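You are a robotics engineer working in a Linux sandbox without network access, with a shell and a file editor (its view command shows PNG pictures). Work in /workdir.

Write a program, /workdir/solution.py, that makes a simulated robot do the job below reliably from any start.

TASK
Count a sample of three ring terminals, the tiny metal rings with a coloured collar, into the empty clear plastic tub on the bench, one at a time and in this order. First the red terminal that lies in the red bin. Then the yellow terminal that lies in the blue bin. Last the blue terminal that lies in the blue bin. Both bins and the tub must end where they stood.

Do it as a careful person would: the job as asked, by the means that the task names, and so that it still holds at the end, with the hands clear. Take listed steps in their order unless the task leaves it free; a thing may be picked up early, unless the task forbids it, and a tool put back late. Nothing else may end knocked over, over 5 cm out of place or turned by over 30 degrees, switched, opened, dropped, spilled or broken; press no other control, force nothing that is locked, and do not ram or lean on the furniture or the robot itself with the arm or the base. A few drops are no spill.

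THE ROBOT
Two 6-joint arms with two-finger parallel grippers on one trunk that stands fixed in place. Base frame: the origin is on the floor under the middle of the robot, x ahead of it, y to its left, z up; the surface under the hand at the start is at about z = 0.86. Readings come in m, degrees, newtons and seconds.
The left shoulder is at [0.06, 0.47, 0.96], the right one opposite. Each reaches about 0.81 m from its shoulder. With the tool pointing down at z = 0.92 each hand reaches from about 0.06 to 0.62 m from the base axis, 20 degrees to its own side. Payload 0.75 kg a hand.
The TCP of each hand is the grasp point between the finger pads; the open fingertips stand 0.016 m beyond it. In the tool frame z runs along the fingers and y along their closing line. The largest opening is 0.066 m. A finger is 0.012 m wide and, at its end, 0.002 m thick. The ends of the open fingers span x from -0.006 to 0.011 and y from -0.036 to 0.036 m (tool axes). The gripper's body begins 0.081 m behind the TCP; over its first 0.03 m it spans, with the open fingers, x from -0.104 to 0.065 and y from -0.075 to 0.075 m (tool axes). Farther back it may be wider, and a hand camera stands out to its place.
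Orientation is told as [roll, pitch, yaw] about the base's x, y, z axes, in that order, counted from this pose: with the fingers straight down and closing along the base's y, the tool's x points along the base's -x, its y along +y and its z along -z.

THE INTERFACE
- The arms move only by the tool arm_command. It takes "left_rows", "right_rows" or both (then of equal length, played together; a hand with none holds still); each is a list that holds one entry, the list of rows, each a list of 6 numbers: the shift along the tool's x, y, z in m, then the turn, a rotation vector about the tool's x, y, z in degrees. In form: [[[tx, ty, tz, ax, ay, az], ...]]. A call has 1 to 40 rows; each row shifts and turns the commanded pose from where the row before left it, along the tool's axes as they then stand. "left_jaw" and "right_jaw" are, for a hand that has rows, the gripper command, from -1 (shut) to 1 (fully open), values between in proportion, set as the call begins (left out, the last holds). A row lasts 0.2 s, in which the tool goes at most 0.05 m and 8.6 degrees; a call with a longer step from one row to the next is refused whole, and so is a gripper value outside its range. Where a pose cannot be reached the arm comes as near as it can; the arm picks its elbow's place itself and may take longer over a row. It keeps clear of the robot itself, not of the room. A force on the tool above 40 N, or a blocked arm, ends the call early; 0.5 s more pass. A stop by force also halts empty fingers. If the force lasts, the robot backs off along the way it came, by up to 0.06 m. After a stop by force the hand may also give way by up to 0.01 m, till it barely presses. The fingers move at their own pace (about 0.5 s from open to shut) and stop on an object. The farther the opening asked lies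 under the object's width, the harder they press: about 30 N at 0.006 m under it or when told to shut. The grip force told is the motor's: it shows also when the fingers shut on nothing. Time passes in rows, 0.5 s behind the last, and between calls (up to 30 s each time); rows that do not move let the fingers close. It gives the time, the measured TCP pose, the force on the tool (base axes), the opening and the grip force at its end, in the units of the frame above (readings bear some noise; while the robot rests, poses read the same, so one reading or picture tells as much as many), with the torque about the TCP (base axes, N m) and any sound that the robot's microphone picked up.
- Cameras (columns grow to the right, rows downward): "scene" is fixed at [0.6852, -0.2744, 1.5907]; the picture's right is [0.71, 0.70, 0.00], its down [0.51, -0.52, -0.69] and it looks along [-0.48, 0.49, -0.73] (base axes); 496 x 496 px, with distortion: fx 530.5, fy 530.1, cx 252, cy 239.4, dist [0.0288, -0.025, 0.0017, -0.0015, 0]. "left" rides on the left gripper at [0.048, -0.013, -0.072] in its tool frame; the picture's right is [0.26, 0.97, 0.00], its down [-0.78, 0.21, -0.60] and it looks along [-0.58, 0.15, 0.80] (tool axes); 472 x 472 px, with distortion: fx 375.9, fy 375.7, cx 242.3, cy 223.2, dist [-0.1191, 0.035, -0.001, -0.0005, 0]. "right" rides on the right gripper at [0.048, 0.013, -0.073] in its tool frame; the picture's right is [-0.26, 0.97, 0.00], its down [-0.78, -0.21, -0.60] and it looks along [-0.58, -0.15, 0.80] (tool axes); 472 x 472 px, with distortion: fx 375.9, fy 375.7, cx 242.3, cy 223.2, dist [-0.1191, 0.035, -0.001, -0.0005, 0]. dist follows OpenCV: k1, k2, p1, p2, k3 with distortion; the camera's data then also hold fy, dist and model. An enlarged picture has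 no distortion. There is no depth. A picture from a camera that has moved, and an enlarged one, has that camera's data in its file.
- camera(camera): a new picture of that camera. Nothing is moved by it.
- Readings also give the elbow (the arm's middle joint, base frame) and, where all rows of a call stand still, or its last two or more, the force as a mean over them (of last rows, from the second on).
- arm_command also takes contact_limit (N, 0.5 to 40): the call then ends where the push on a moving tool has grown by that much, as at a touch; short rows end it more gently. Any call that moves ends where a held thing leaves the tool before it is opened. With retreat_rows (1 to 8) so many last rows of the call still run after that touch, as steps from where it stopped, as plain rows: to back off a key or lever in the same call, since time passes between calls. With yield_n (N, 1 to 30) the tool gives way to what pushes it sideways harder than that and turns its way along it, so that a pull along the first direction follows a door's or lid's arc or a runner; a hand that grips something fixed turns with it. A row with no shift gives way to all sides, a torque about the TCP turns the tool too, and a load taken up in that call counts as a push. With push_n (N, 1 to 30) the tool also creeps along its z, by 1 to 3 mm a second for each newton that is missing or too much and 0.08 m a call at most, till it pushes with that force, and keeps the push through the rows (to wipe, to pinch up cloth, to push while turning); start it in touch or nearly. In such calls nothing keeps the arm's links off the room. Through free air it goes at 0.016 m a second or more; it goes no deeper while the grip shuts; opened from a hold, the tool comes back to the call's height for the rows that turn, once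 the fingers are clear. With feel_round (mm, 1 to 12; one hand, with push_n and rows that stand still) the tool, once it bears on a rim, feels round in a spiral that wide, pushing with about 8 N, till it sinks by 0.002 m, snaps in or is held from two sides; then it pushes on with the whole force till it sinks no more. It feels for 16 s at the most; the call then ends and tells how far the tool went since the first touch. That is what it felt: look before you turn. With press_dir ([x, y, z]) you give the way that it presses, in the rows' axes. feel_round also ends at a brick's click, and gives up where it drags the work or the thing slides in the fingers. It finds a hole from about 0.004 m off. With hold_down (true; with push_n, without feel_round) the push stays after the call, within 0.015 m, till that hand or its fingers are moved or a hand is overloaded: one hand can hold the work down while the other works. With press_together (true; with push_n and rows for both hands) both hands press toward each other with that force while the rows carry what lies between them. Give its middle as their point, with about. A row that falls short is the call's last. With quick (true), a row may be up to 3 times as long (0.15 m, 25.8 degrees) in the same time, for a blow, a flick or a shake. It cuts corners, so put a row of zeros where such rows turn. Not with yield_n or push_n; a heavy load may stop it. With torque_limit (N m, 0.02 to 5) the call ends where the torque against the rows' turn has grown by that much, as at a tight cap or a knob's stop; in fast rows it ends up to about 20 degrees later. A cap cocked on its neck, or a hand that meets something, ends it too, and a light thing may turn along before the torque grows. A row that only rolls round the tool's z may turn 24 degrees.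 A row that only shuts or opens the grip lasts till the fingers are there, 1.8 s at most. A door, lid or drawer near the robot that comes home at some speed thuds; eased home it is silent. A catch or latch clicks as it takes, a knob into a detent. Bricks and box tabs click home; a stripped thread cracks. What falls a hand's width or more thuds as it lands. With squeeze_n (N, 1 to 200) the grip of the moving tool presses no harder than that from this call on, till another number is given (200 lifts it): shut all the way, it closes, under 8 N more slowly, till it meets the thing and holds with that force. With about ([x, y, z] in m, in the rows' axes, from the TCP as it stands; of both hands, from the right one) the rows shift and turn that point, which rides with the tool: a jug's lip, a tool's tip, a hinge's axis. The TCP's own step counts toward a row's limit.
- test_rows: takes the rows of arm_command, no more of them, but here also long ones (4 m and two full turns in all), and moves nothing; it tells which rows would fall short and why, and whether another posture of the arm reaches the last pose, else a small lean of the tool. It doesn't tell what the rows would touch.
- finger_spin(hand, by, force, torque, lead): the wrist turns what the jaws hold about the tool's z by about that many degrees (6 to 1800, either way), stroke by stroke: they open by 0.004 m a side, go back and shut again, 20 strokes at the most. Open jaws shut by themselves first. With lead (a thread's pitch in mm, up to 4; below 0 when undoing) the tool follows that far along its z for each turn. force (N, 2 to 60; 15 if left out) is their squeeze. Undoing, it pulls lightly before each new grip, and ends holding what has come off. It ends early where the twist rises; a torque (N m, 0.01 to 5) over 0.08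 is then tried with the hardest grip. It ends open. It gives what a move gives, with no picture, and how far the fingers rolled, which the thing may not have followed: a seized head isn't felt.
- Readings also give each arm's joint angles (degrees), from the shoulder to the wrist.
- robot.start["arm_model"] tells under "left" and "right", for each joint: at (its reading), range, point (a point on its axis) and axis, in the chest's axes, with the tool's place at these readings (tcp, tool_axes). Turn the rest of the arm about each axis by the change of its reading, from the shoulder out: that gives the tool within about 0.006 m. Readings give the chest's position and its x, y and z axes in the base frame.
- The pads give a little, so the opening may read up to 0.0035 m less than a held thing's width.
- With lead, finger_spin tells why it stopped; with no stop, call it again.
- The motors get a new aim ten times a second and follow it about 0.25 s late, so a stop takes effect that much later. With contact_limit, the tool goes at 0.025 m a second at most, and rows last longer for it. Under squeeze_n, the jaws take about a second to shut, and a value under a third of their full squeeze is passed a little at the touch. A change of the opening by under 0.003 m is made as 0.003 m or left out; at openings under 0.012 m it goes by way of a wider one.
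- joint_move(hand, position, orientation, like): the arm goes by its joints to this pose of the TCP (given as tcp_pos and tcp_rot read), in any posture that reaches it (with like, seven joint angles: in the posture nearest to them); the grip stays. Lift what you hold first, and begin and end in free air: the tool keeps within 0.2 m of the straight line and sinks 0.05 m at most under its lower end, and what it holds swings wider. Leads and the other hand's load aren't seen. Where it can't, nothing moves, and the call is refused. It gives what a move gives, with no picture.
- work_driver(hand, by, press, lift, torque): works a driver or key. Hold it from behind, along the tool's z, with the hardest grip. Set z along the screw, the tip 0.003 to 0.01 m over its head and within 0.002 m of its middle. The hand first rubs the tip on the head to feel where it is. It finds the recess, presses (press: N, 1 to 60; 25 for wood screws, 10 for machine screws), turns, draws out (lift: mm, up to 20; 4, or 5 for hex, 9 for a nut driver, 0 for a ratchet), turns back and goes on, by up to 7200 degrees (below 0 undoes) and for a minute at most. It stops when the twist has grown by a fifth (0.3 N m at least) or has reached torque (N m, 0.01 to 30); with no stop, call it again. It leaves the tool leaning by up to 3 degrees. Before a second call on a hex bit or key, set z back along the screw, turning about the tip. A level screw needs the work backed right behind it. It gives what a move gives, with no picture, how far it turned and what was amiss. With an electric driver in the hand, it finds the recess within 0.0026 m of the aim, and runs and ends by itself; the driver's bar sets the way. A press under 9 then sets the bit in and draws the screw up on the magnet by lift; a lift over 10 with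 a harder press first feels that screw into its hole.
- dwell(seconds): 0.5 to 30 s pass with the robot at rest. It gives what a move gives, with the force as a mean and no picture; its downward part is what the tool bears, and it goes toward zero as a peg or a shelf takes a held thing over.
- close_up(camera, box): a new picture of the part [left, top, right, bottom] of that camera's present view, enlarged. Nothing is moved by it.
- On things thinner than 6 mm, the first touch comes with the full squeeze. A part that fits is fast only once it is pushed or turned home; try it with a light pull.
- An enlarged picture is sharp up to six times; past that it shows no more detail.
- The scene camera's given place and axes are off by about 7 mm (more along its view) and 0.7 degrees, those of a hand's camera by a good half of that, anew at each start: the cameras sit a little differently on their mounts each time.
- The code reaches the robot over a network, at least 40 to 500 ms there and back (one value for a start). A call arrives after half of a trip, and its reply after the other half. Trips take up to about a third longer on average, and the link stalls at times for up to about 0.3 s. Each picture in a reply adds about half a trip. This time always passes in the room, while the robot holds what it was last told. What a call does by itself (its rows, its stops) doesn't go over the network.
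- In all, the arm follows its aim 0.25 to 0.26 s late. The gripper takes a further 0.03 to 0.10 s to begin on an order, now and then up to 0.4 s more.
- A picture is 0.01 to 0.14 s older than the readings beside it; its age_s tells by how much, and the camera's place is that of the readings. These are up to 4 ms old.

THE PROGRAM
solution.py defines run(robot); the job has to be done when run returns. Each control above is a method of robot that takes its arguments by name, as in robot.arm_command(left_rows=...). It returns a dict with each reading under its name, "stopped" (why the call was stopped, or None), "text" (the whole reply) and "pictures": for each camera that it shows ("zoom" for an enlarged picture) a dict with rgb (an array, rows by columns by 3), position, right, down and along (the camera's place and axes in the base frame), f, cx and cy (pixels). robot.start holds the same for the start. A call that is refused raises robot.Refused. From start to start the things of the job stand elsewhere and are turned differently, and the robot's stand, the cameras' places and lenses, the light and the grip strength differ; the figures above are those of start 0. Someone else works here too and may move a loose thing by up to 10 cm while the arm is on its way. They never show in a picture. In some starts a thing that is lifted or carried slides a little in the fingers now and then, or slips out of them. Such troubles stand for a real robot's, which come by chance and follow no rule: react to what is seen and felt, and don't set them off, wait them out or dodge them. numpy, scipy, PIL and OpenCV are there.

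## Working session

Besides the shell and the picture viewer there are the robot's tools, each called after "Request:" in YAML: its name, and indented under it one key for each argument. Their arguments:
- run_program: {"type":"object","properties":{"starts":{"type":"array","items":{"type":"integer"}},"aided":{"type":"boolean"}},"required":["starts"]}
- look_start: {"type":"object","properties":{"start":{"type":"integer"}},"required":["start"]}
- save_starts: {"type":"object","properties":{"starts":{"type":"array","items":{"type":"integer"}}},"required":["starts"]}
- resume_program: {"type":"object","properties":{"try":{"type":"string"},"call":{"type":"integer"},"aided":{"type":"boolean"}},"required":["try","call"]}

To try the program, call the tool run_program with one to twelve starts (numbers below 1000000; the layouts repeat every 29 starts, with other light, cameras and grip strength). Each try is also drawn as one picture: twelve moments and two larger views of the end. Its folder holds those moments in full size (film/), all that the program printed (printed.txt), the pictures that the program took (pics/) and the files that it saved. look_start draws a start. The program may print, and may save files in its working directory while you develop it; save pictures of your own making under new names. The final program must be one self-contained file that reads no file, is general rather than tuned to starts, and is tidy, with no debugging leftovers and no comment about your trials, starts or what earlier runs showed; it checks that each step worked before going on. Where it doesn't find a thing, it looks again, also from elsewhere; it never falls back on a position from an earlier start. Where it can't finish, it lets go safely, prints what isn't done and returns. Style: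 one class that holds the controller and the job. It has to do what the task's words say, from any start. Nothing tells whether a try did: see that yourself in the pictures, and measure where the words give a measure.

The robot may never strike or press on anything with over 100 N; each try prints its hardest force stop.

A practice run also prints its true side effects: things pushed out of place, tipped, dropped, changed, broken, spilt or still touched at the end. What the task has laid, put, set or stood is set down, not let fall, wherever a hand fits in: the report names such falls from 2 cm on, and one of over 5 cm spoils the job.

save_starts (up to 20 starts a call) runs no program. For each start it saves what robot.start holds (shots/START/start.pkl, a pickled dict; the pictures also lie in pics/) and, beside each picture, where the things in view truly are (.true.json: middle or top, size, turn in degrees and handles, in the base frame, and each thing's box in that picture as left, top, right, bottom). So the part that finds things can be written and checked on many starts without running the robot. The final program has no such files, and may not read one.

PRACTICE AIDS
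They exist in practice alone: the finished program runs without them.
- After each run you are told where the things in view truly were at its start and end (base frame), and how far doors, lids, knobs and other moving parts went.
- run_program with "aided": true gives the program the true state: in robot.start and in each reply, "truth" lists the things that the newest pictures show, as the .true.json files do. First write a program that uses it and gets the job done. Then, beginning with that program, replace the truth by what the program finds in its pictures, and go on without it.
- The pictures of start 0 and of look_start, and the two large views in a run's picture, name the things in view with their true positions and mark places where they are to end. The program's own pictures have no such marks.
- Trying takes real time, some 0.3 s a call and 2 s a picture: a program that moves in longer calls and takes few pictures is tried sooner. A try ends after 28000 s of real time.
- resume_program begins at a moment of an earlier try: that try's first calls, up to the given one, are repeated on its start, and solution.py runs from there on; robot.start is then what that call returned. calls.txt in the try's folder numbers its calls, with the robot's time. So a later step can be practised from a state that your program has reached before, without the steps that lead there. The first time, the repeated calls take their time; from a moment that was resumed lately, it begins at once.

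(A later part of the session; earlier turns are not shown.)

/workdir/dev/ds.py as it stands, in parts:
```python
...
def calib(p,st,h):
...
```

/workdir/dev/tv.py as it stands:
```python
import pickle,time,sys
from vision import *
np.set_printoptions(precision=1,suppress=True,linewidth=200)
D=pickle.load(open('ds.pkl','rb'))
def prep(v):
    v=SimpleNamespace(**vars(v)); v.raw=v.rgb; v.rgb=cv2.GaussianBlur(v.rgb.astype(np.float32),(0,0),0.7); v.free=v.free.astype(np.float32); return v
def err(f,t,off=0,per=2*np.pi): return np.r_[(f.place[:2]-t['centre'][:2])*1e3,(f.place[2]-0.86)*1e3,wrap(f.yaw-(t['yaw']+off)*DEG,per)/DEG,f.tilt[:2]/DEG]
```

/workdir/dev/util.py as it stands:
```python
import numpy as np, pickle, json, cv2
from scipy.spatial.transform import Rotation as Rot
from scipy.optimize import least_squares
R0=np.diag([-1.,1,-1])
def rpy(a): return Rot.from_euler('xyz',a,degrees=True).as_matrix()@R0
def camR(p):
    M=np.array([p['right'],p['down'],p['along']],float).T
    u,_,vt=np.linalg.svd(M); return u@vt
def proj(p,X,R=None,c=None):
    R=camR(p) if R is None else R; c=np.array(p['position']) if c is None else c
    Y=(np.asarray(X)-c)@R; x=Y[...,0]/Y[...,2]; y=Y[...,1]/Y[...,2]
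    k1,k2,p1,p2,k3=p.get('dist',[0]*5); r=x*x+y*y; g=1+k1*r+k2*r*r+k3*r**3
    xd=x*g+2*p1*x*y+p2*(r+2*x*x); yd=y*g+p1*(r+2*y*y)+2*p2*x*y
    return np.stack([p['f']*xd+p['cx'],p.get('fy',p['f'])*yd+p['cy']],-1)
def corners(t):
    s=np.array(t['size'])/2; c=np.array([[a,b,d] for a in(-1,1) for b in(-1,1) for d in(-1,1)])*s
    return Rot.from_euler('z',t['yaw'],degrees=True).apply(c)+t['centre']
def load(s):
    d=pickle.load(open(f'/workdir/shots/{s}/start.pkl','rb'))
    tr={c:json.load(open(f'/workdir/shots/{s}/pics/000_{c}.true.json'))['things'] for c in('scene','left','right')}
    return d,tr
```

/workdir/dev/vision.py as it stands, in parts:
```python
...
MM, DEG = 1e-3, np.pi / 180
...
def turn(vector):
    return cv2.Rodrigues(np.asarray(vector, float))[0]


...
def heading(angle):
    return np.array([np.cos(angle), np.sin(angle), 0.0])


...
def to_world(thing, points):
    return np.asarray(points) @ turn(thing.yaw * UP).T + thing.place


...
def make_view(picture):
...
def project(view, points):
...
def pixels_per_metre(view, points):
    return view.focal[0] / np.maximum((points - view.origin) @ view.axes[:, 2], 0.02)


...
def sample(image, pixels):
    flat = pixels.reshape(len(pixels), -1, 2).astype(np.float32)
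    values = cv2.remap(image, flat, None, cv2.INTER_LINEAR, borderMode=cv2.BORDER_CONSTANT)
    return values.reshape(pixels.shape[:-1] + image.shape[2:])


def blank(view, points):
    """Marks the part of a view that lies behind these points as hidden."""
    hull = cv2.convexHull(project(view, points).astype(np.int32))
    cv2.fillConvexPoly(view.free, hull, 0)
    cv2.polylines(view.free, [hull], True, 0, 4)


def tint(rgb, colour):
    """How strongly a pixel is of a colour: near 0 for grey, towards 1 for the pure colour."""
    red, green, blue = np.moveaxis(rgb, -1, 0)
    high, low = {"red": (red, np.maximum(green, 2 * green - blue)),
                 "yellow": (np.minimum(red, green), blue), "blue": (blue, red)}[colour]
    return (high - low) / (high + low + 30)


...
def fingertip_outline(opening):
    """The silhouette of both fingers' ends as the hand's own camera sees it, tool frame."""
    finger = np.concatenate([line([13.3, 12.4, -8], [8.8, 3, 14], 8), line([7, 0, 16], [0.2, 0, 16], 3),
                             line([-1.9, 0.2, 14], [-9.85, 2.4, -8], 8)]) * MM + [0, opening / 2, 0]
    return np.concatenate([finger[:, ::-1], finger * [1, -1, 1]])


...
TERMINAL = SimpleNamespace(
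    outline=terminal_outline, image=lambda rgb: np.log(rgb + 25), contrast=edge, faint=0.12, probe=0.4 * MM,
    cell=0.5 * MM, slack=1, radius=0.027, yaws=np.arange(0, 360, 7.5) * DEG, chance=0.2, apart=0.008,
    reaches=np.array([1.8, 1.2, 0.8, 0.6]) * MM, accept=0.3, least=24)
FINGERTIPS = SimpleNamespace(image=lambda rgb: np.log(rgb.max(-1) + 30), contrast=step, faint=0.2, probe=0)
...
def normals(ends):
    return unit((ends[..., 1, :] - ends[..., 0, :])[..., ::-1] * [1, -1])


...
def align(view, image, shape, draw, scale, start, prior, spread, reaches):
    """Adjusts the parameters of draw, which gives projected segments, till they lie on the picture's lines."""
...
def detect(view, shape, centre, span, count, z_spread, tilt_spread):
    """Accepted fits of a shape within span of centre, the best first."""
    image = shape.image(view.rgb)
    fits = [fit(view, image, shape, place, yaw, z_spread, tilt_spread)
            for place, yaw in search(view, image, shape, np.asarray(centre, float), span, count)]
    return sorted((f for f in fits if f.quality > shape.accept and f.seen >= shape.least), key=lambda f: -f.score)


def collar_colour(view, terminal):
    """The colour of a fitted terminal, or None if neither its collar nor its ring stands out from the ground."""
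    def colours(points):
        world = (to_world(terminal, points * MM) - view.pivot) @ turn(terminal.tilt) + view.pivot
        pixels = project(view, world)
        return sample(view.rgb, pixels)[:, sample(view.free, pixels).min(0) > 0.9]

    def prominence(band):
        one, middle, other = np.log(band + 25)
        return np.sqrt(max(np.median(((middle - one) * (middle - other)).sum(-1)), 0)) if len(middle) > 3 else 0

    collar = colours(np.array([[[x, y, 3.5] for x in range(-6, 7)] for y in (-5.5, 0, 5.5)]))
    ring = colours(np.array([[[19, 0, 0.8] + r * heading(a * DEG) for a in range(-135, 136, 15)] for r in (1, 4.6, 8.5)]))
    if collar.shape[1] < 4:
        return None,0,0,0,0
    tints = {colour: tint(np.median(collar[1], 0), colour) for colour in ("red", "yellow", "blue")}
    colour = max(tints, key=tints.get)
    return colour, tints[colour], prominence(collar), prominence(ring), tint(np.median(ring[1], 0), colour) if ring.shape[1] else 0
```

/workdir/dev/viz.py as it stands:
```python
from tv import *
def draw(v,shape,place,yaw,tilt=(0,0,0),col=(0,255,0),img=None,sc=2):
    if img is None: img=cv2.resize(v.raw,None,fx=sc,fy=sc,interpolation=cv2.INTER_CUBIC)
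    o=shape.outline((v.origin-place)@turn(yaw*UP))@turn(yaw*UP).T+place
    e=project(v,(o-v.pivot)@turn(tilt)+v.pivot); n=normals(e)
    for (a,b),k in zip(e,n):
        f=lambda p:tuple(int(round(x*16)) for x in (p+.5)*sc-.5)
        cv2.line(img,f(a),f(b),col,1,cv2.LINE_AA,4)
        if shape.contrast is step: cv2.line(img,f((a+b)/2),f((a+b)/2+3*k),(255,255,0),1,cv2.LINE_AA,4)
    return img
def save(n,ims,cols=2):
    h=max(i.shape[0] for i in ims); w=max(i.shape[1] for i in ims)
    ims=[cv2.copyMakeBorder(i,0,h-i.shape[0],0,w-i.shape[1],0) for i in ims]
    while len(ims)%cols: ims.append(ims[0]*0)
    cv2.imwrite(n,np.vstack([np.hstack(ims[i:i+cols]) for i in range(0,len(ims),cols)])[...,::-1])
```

View /workdir/m.png

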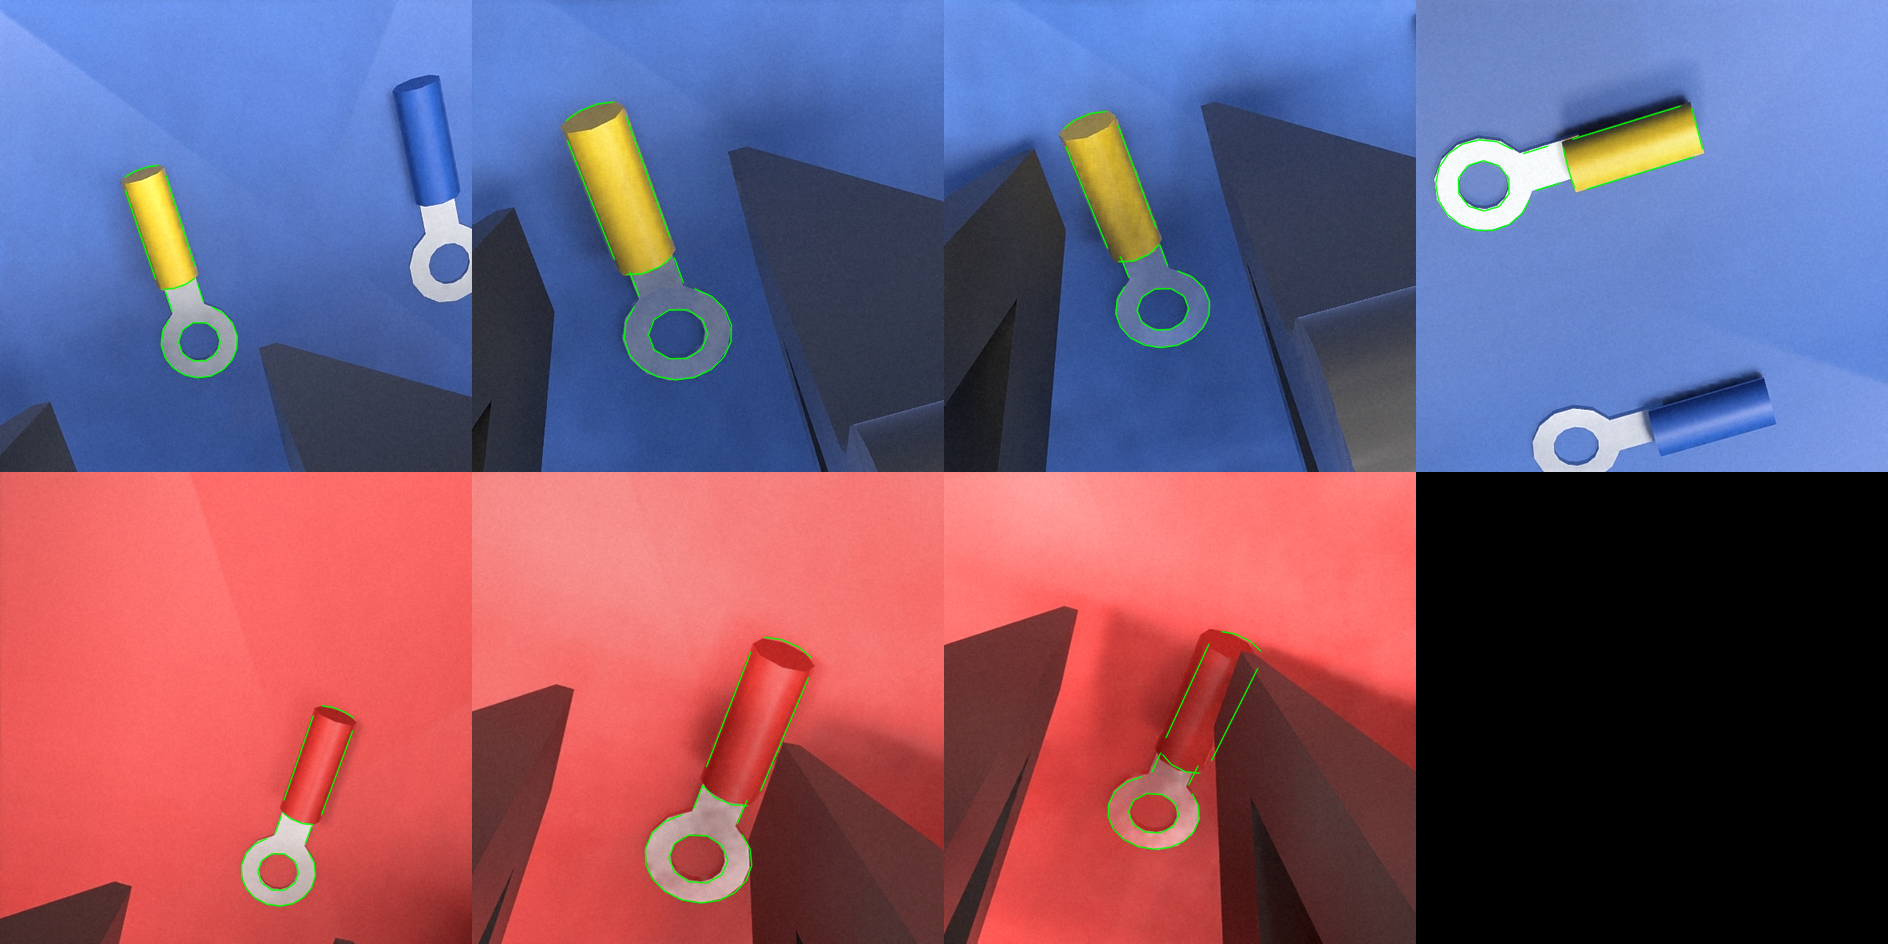

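```bash
cd /workdir/dev; cat > t3.py <<'E'
from viz import *
R=pickle.load(open('tt.pkl','rb'))
keep=[]
for r in R:
    f=r[5]
    if any(q[0]==r[0] and (np.linalg.norm(to_world(f,[.019,0,0])[:2]-to_world(q[5],[.019,0,0])[:2])<0.006 or np.linalg.norm((f.place-q[5].place)[:2])<0.006) for q in keep): continue
    keep.append(r)
fmt=lambda r:f"{r[1]} {r[2]} {r[3][0]} k{r[7]} {r[6][0]} tint{r[6][1]:.2f} col{r[6][2]:.2f} ring{r[6][3]:.2f} rt{r[6][4]:.2f} q{r[5].quality:.2f} n{r[5].seen} s{r[5].score:.0f}"
T=[r for r in keep if r[4]]; F=[r for r in keep if not r[4] and r[6][1]>0.2]
print(len(T),len(F))
for r in sorted(T,key=lambda r:r[6][2]+r[6][3])[:14]: print('T',fmt(r))
print()
for r in sorted(T,key=lambda r:r[5].score)[:8]: print('T',fmt(r))
print()
for r in sorted(T,key=lambda r:r[6][1])[:6]: print('T',fmt(r))
print()
for r in sorted(F,key=lambda r:-r[6][2]-r[6][3])[:24]: print('F',fmt(r))
print()
for r in sorted(F,key=lambda r:-r[5].score)[:8]: print('F',fmt(r))
E
python t3.py
```

```text
169 76
T 0 005h88_z l k0 None tint0.00 col0.00 ring0.00 rt0.00 q0.73 n41 s21
T 1 003released r k3 None tint0.00 col0.00 ring0.00 rt0.00 q0.46 n34 s8
T 2 003term_low r k5 blue tint0.47 col0.00 ring0.00 rt0.00 q0.56 n25 s7
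T 3 003released r k1 None tint0.00 col0.00 ring0.00 rt0.00 q0.65 n34 s15
T 8 003term_low l k0 None tint0.00 col0.00 ring0.00 rt0.00 q0.72 n48 s25
T 8 003term_0.97 r k1 None tint0.00 col0.00 ring0.00 rt0.00 q0.68 n27 s13
T 3 003term_0.915 r k2 red tint0.02 col0.02 ring0.00 rt0.00 q0.34 n28 s4
T 5 003term_low r k3 blue tint0.39 col0.18 ring0.00 rt0.00 q0.57 n28 s10
T 5 003term_low r k1 blue tint0.40 col0.22 ring0.00 rt0.00 q0.63 n30 s13
T 7 003term_low l k0 red tint0.45 col0.02 ring0.53 rt0.26 q0.59 n43 s16
T 4 start r k0 blue tint0.44 col0.00 ring0.59 rt0.11 q0.62 n48 s19
T 5 003term_low l k0 red tint0.43 col0.05 ring0.54 rt0.27 q0.67 n48 s22
T 2 003term_low l k0 red tint0.41 col0.03 ring0.59 rt0.28 q0.67 n48 s22
T 1 003term_low l k0 red tint0.43 col0.00 ring0.64 rt0.27 q0.68 n48 s23

T 3 003term_0.915 r k2 red tint0.02 col0.02 ring0.00 rt0.00 q0.34 n28 s4
T 4 003tub_end r k1 yellow tint0.39 col1.01 ring0.00 rt-0.06 q0.32 n48 s5
T 2 003term_low r k5 blue tint0.47 col0.00 ring0.00 rt0.00 q0.56 n25 s7
T 1 003released r k3 None tint0.00 col0.00 ring0.00 rt0.00 q0.46 n34 s8
T 2 003released r k1 yellow tint0.43 col0.78 ring0.09 rt-0.02 q0.39 n48 s9
T 1 003released r k1 red tint0.36 col0.61 ring0.12 rt-0.03 q0.39 n48 s9
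T 5 003term_low r k3 blue tint0.39 col0.18 ring0.00 rt0.00 q0.57 n28 s10
T 3 003term_0.97 r k1 yellow tint0.44 col0.79 ring0.14 rt0.00 q0.43 n48 s10

T 0 005h88_z l k0 None tint0.00 col0.00 ring0.00 rt0.00 q0.73 n41 s21
T 1 003released r k3 None tint0.00 col0.00 ring0.00 rt0.00 q0.46 n34 s8
T 3 003released r k1 None tint0.00 col0.00 ring0.00 rt0.00 q0.65 n34 s15
T 8 003term_low l k0 None tint0.00 col0.00 ring0.00 rt0.00 q0.72 n48 s25
T 8 003term_0.97 r k1 None tint0.00 col0.00 ring0.00 rt0.00 q0.68 n27 s13
T 3 003term_0.915 r k2 red tint0.02 col0.02 ring0.00 rt0.00 q0.34 n28 s4

F 8 003released r k1 blue tint0.32 col0.74 ring0.85 rt0.30 q0.36 n31 s4
F 2 003term_0.915 r k5 blue tint0.31 col0.86 ring0.54 rt0.43 q0.32 n48 s6
F 7 003bin_open r k3 blue tint0.40 col1.40 ring0.00 rt0.38 q0.33 n39 s5
F 5 003term_0.915 l k5 red tint0.27 col0.98 ring0.37 rt0.44 q0.38 n48 s8
F 8 start r k3 blue tint0.29 col0.36 ring0.79 rt0.44 q0.32 n37 s4
F 5 003term_0.97 l k3 red tint0.39 col0.00 ring1.07 rt0.03 q0.39 n48 s8
F 3 003released r k1 red tint0.40 col1.06 ring0.00 rt-0.14 q0.36 n48 s7
F 5 003term_0.97 r k3 blue tint0.31 col0.01 ring0.98 rt0.00 q0.40 n48 s9
F 2 003term_low l k5 red tint0.34 col0.60 ring0.39 rt0.50 q0.34 n48 s6
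F 6 003term_0.97 r k0 blue tint0.36 col0.07 ring0.91 rt0.07 q0.37 n48 s8
F 6 003term_0.97 r k0 blue tint0.37 col0.05 ring0.93 rt0.07 q0.38 n48 s8
F 5 start r k3 blue tint0.31 col0.00 ring0.95 rt0.05 q0.42 n48 s10
F 9 start r k5 blue tint0.35 col0.00 ring0.94 rt0.08 q0.37 n48 s8
F 7 003bin_open r k2 blue tint0.23 col0.04 ring0.90 rt0.39 q0.40 n31 s6
F 6 003term_0.915 r k1 blue tint0.38 col0.00 ring0.93 rt0.07 q0.33 n36 s4
F 1 start r k4 blue tint0.36 col0.01 ring0.89 rt0.11 q0.37 n48 s8
F 1 003bin_open l k1 red tint0.41 col0.00 ring0.89 rt0.05 q0.42 n48 s10
F 7 003bin_open r k1 blue tint0.24 col0.58 ring0.31 rt0.36 q0.31 n48 s5
F 7 003bin_open l k2 red tint0.43 col0.00 ring0.88 rt0.08 q0.40 n48 s10
F 6 006bin_z r k3 blue tint0.38 col0.00 ring0.87 rt0.03 q0.40 n48 s9
F 5 003bin_open r k2 blue tint0.34 col0.00 ring0.87 rt0.04 q0.41 n48 s10
F 4 003term_0.97 r k0 blue tint0.33 col0.86 ring0.00 rt0.39 q0.36 n48 s7
F 8 003bin_open l k4 red tint0.40 col0.00 ring0.86 rt0.07 q0.32 n48 s5
F 5 003bin_open l k2 red tint0.43 col0.02 ring0.83 rt0.09 q0.34 n48 s6

F 6 006bin_z r k0 blue tint0.36 col0.21 ring0.32 rt0.03 q0.49 n48 s14
F 0 start r k1 blue tint0.29 col0.00 ring0.29 rt0.26 q0.46 n48 s11
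F 6 006bin_z r k2 blue tint0.36 col0.00 ring0.70 rt0.02 q0.43 n48 s11
F 6 006bin2_z r k3 blue tint0.32 col0.00 ring0.64 rt0.04 q0.43 n48 s11
F 5 start r k3 blue tint0.31 col0.00 ring0.95 rt0.05 q0.42 n48 s10
F 1 003bin_open l k1 red tint0.41 col0.00 ring0.89 rt0.05 q0.42 n48 s10
F 5 003bin_open r k2 blue tint0.34 col0.00 ring0.87 rt0.04 q0.41 n48 s10
F 0 start r k2 blue tint0.36 col0.00 ring0.70 rt0.09 q0.41 n48 s10
```

```bash
cd /workdir/dev; cat >> t3.py <<'E'
ims=[]
for r in sorted(F,key=lambda r:-r[6][2]-r[6][3])[:24]+sorted(F,key=lambda r:-r[5].score)[:8]:
    v=prep(D[r[0]][3]); f=r[5]; img=draw(v,TERMINAL,f.place,f.yaw,f.tilt,sc=3)
    c=project(v,(to_world(f,[.008,0,0])-v.pivot)@turn(f.tilt)+v.pivot)*3; h=0.03*pixels_per_metre(v,f.place)*3
    ims.append(cv2.resize(cv2.getRectSubPix(img,(int(2*h),)*2,tuple(map(float,c))),(200,200),interpolation=cv2.INTER_AREA))
save('../m.png',ims,8)
E
python t3.py >/dev/null
```

```text
(no output)
```

View /workdir/m.png

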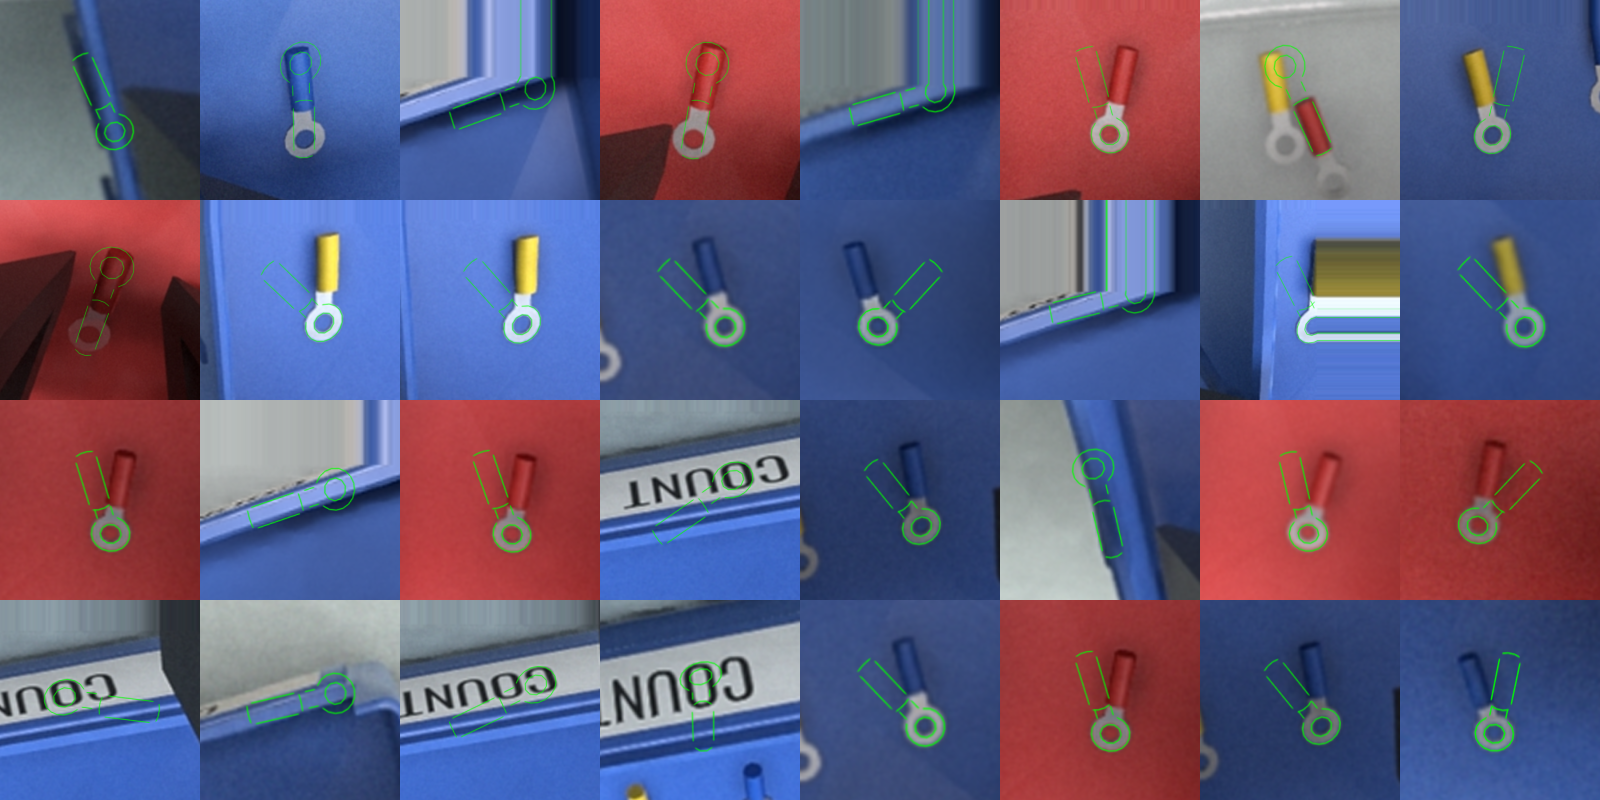

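```bash
cd /workdir/dev; python - <<'E'
from util import *
import collections
rows=collections.defaultdict(list)
for s in range(20):
    d,tr=load(s); T=sum(tr.values(),[])
    if s<3: print([ (k,d[k]) for k in d if 'chest' in k])
    rows['chest'].append(d['chest position'])
    for t in T:
        c=t['centre']
        if c[0]<0.5 and not any(w in t['name'] for w in('bin','terminal','tub')): rows[t['name']].append(c)
    tb=[t for t in T if 'tub' in t['name']][0]; b=[t for t in T if 'COUNT' in t['name']][0]
    print(s,tb['centre'][:2],tb['yaw'],b['centre'][:2],end=' | ')
print()
for k,v in rows.items(): print(k,np.min(v,0),np.max(v,0))
print(d['arm_model']['right'] if isinstance(d['arm_model']['right'],list) else {k:str(v)[:700] for k,v in d['arm_model']['right'].items()})
E
```

```text
[('chest position', [0.0, 0.0002, 0.96]), ('chest axes', [[1.0, 0.0, 0.0], [0.0, 1.0, 0.0], [0.0, 0.0, 1.0]])]
0 [0.303, 0.108] -7.0 [0.37, -0.12] | [('chest position', [0.0001, 0.0001, 0.9601]), ('chest axes', [[1.0, -0.0002, 0.0], [0.0002, 1.0, 0.0], [0.0, 0.0, 1.0]])]
1 [0.287, -0.013] 13.0 [0.32, -0.17] | [('chest position', [0.0001, 0.0002, 0.9599]), ('chest axes', [[1.0, 0.0, 0.0], [0.0, 1.0, 0.0], [0.0, 0.0, 1.0]])]
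2 [0.331, 0.0] -90.0 [0.37, -0.17] | 3 [0.279, 0.016] -103.0 [0.32, -0.22] | 4 [0.319, 0.04] -98.0 [0.37, -0.22] | 5 [0.259, 0.047] -19.0 [0.32, -0.22] | 6 [0.397, 0.039] 18.0 [0.42, -0.22] | 7 [0.322, -0.008] -12.0 [0.37, -0.17] | 8 [0.293, 0.043] 75.0 [0.37, -0.22] | 9 [0.281, 0.014] 97.0 [0.32, -0.17] | 10 [0.307, 0.007] 102.0 [0.37, -0.17] | 11 [0.327, 0.033] -152.0 [0.37, -0.22] | 12 [0.356, 0.057] -144.0 [0.42, -0.12] | 13 [0.306, 0.085] -52.0 [0.37, -0.12] | 14 [0.315, 0.042] -23.0 [0.37, -0.12] | 15 [0.28, 0.148] -168.0 [0.32, -0.12] | 16 [0.372, 0.068] 174.0 [0.42, -0.17] | 17 [0.348, -0.011] -86.0 [0.37, -0.22] | 18 [0.36, 0.028] -107.0 [0.42, -0.17] | 19 [0.333, 0.036] -128.0 [0.37, -0.17] | 
chest [-2.000e-04 -2.000e-04  9.598e-01] [2.000e-04 2.000e-04 9.602e-01]
sleeved busbar [ 0.485 -0.235  0.869] [ 0.485 -0.135  0.869]
test splice [0.477 0.3   0.868] [0.477 0.4   0.868]
{'at': '[59.72, 11.74, 0.0, 59.2, -0.06, 109.63, 59.66]', 'range': '[[-175.0, 175.0], [-104.0, 70.0], [0.0, 0.0], [2.0, 178.0], [-175.0, 175.0], [-105.0, 126.0], [-175.0, 175.0]]', 'point': '[[0.06, -0.47, -0.048], [0.06, -0.47, 0.0], [0.06, -0.47, 0.0], [0.1202, -0.3669, 0.2816], [0.2155, -0.2037, 0.3469], [0.2631, -0.1221, 0.3796], [0.2627, -0.123, 0.2748]]', 'axis': '[[0.0, 0.0, 1.0], [-0.8636, 0.5042, 0.0], [0.0, 0.0, 0.0], [-0.8636, 0.5042, 0.0], [0.4766, 0.8163, 0.3265], [-0.8634, 0.5045, -0.0011], [-0.0041, -0.0091, -1.0]]', 'slides': '[False, False, False, False, False, False, False]', 'tcp': '[0.2624, -0.1239, 0.1798]', 'tool_axes': '[[-1.0, 0.0001, 0.0033], [0.0001, 1.0, -0.0091], [-0.0033, -0.0091, -1.0]]'}
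```

```bash
cd /workdir/dev; python - <<'E'
s=open('vision.py').read()
s=s[:s.index('def collar_colour')]
s+='''def collar_colour(view, terminal):
    """The colour of a fitted terminal, or None if the picture shows no coloured collar with a metal ring there."""
    def colours(points):
        pixels = project(view, as_seen(view, terminal, np.array(points) * MM))
        return sample(view.rgb, pixels)[:, sample(view.free, pixels).min(0) > 0.9]

    def prominence(band):
        one, middle, other = np.log(band + 25)
        return np.median(((middle - one) * (middle - other)).sum(-1)) if len(middle) > 3 else 0

    collar = [[[x, y, 3.5] for x in range(-6, 7)] for y in (-5.5, 0, 5.5)]
    ring = [[[19, 0, 0.8] + r * heading(a * DEG) for a in range(-135, 136, 15)] for r in (1, 4.6, 8.5)]
    plastic, metal = colours(collar[1:2])[0], colours(ring[1:2])[0]
    if min(len(plastic), len(metal)) < 4:
        return None
    colour = max(("red", "yellow", "blue"), key=lambda name: tint(np.median(plastic, 0), name))
    strength, sheen = (tint(np.median(part, 0), colour) for part in (plastic, metal))
    distinct = prominence(colours(collar)) > 0.2 or (prominence(colours(ring)) > 0.1 and terminal.quality > 0.47)
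    return colour if distinct and strength > max(0.22, sheen + 0.08) else None


def find_terminals(view, centre, span, count):
    """The terminals that a hand's view shows within span of centre, by colour."""
    found, taken = {}, np.empty((0, 2))
    for terminal in detect(view, TERMINAL, centre, span, count, 5 * MM, 2 * DEG):
        ends = project(view, as_seen(view, terminal, np.array([[0, 0, 3], [19, 0, 1]]) * MM))
        if np.any(np.linalg.norm(taken[:, None] - ends, axis=-1) < 5 * MM * pixels_per_metre(view, terminal.place)):
            continue
        terminal.colour = collar_colour(view, terminal)
        if terminal.colour:
            found.setdefault(terminal.colour, terminal)
            taken = np.r_[taken, ends]
    return found


def fit_mount(view, opening):
    """From a view in the tool frame: the camera's shift and turn that put the fingertips where they are seen."""
    image, outline = FINGERTIPS.image(view.rgb), fingertip_outline(opening)
    shifts = np.stack(np.meshgrid(*[np.arange(-15, 16, 1.5) * MM] * 3), -1).reshape(-1, 3)
    ends = project(view, outline[None, ::2] - shifts[:, None, None])
    middles, probes = ends.mean(2), 6 * normals(ends)
    darker = np.clip(sample(image, middles + probes) - sample(image, middles - probes), -0.5, 0.5).mean(1)
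    values, found = align(
        view, image, FINGERTIPS,
        lambda trial: project(view, (outline - view.origin - trial[:3]) @ turn(trial[3:]) + view.origin),
        pixels_per_metre(view, outline.mean(1)), np.r_[shifts[darker.argmax()], 0, 0, 0], np.zeros(6),
        np.repeat([5 * MM, 0.5 * DEG], 3), np.array([2.5, 1.2, 0.7]) * MM)
    return SimpleNamespace(shift=values[:3], skew=turn(values[3:]), quality=found.weight.mean())
'''
s=s.replace('''def blank(view, points):''','''def as_seen(view, thing, points):
    """Points of a fitted thing, placed where the view that it was fitted to shows them."""
    return (to_world(thing, points) - view.pivot) @ turn(thing.tilt) + view.pivot


def tilt_view(view, rotation):
    view.origin, view.axes = view.pivot + rotation @ (view.origin - view.pivot), rotation @ view.axes


def blank(view, points):''')
open('vision.py','w').write(s)
E
cat > t_m.py <<'E'
from viz import *
from util import load,rpy
import ds
np.set_printoptions(precision=2,suppress=True,linewidth=200)
for s in range(0,20,2):
    d,tr=load(s); o=''
    for h in('left','right'):
        v=make_view(d['pictures'][h]); R=rpy(d[h+'_tcp_rot']); v.origin=R.T@(v.origin-d[h+'_tcp_pos']); v.axes=R.T@v.axes
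        m=fit_mount(v,d[h+'_gripper_width']); x=ds.calib(d['pictures'][h],d,h)
        o+=f" {m.shift*1e3} {m.shift*1e3-x[:3]} q{m.quality:.2f}"
    print(s,o)
E
python t_m.py
```

```text
0  [ 6.12  1.41 -4.4 ] [0.06 0.03 0.  ] q0.60 [-0.96  4.52 -2.64] [-0.07 -0.04 -0.07] q0.63
2  [-2.56  2.07  2.59] [ 0.03  0.1  -0.02] q0.61 [ 3.55  4.33 -0.3 ] [-0.06  0.12 -0.03] q0.66
4  [-3.85  1.53  2.88] [ 0.01 -0.01 -0.  ] q0.65 [ 3.52 -1.7  -1.33] [-0.11  0.24  0.02] q0.61
6  [ 1.11 -3.48  1.59] [ 0.04  0.13 -0.01] q0.63 [ 2.55 -0.1  -6.19] [ 0.01  0.   -0.01] q0.66
8  [-8.26 -1.21  5.72] [-0.04  0.22 -0.08] q0.55 [-6.72 -5.54  2.99] [ 0.07 -0.19 -0.04] q0.55
10  [-0.21 -1.6  -4.33] [ 0.08  0.22 -0.01] q0.60 [-4.19 -3.67 -1.58] [-0.04 -0.18 -0.11] q0.63
12  [ 2.01  2.86 -4.74] [ 0.02  0.2  -0.05] q0.66 [ 0.59 -3.04 -0.4 ] [ 0.07 -0.12 -0.01] q0.66
14  [ 0.2  -1.53  3.96] [-0.02  0.13 -0.06] q0.63 [-0.4  -5.27  5.47] [-0.08 -0.07 -0.09] q0.63
16  [-3.77  5.38 -0.78] [-0.07  0.05 -0.09] q0.59 [-1.89  2.9   2.23] [ 0.08 -0.22 -0.02] q0.61
18  [2.53 2.61 3.81] [ 0.11  0.46 -0.09] q0.61 [-1.96  5.37  1.64] [ 0.01 -0.24 -0.11] q0.58
```

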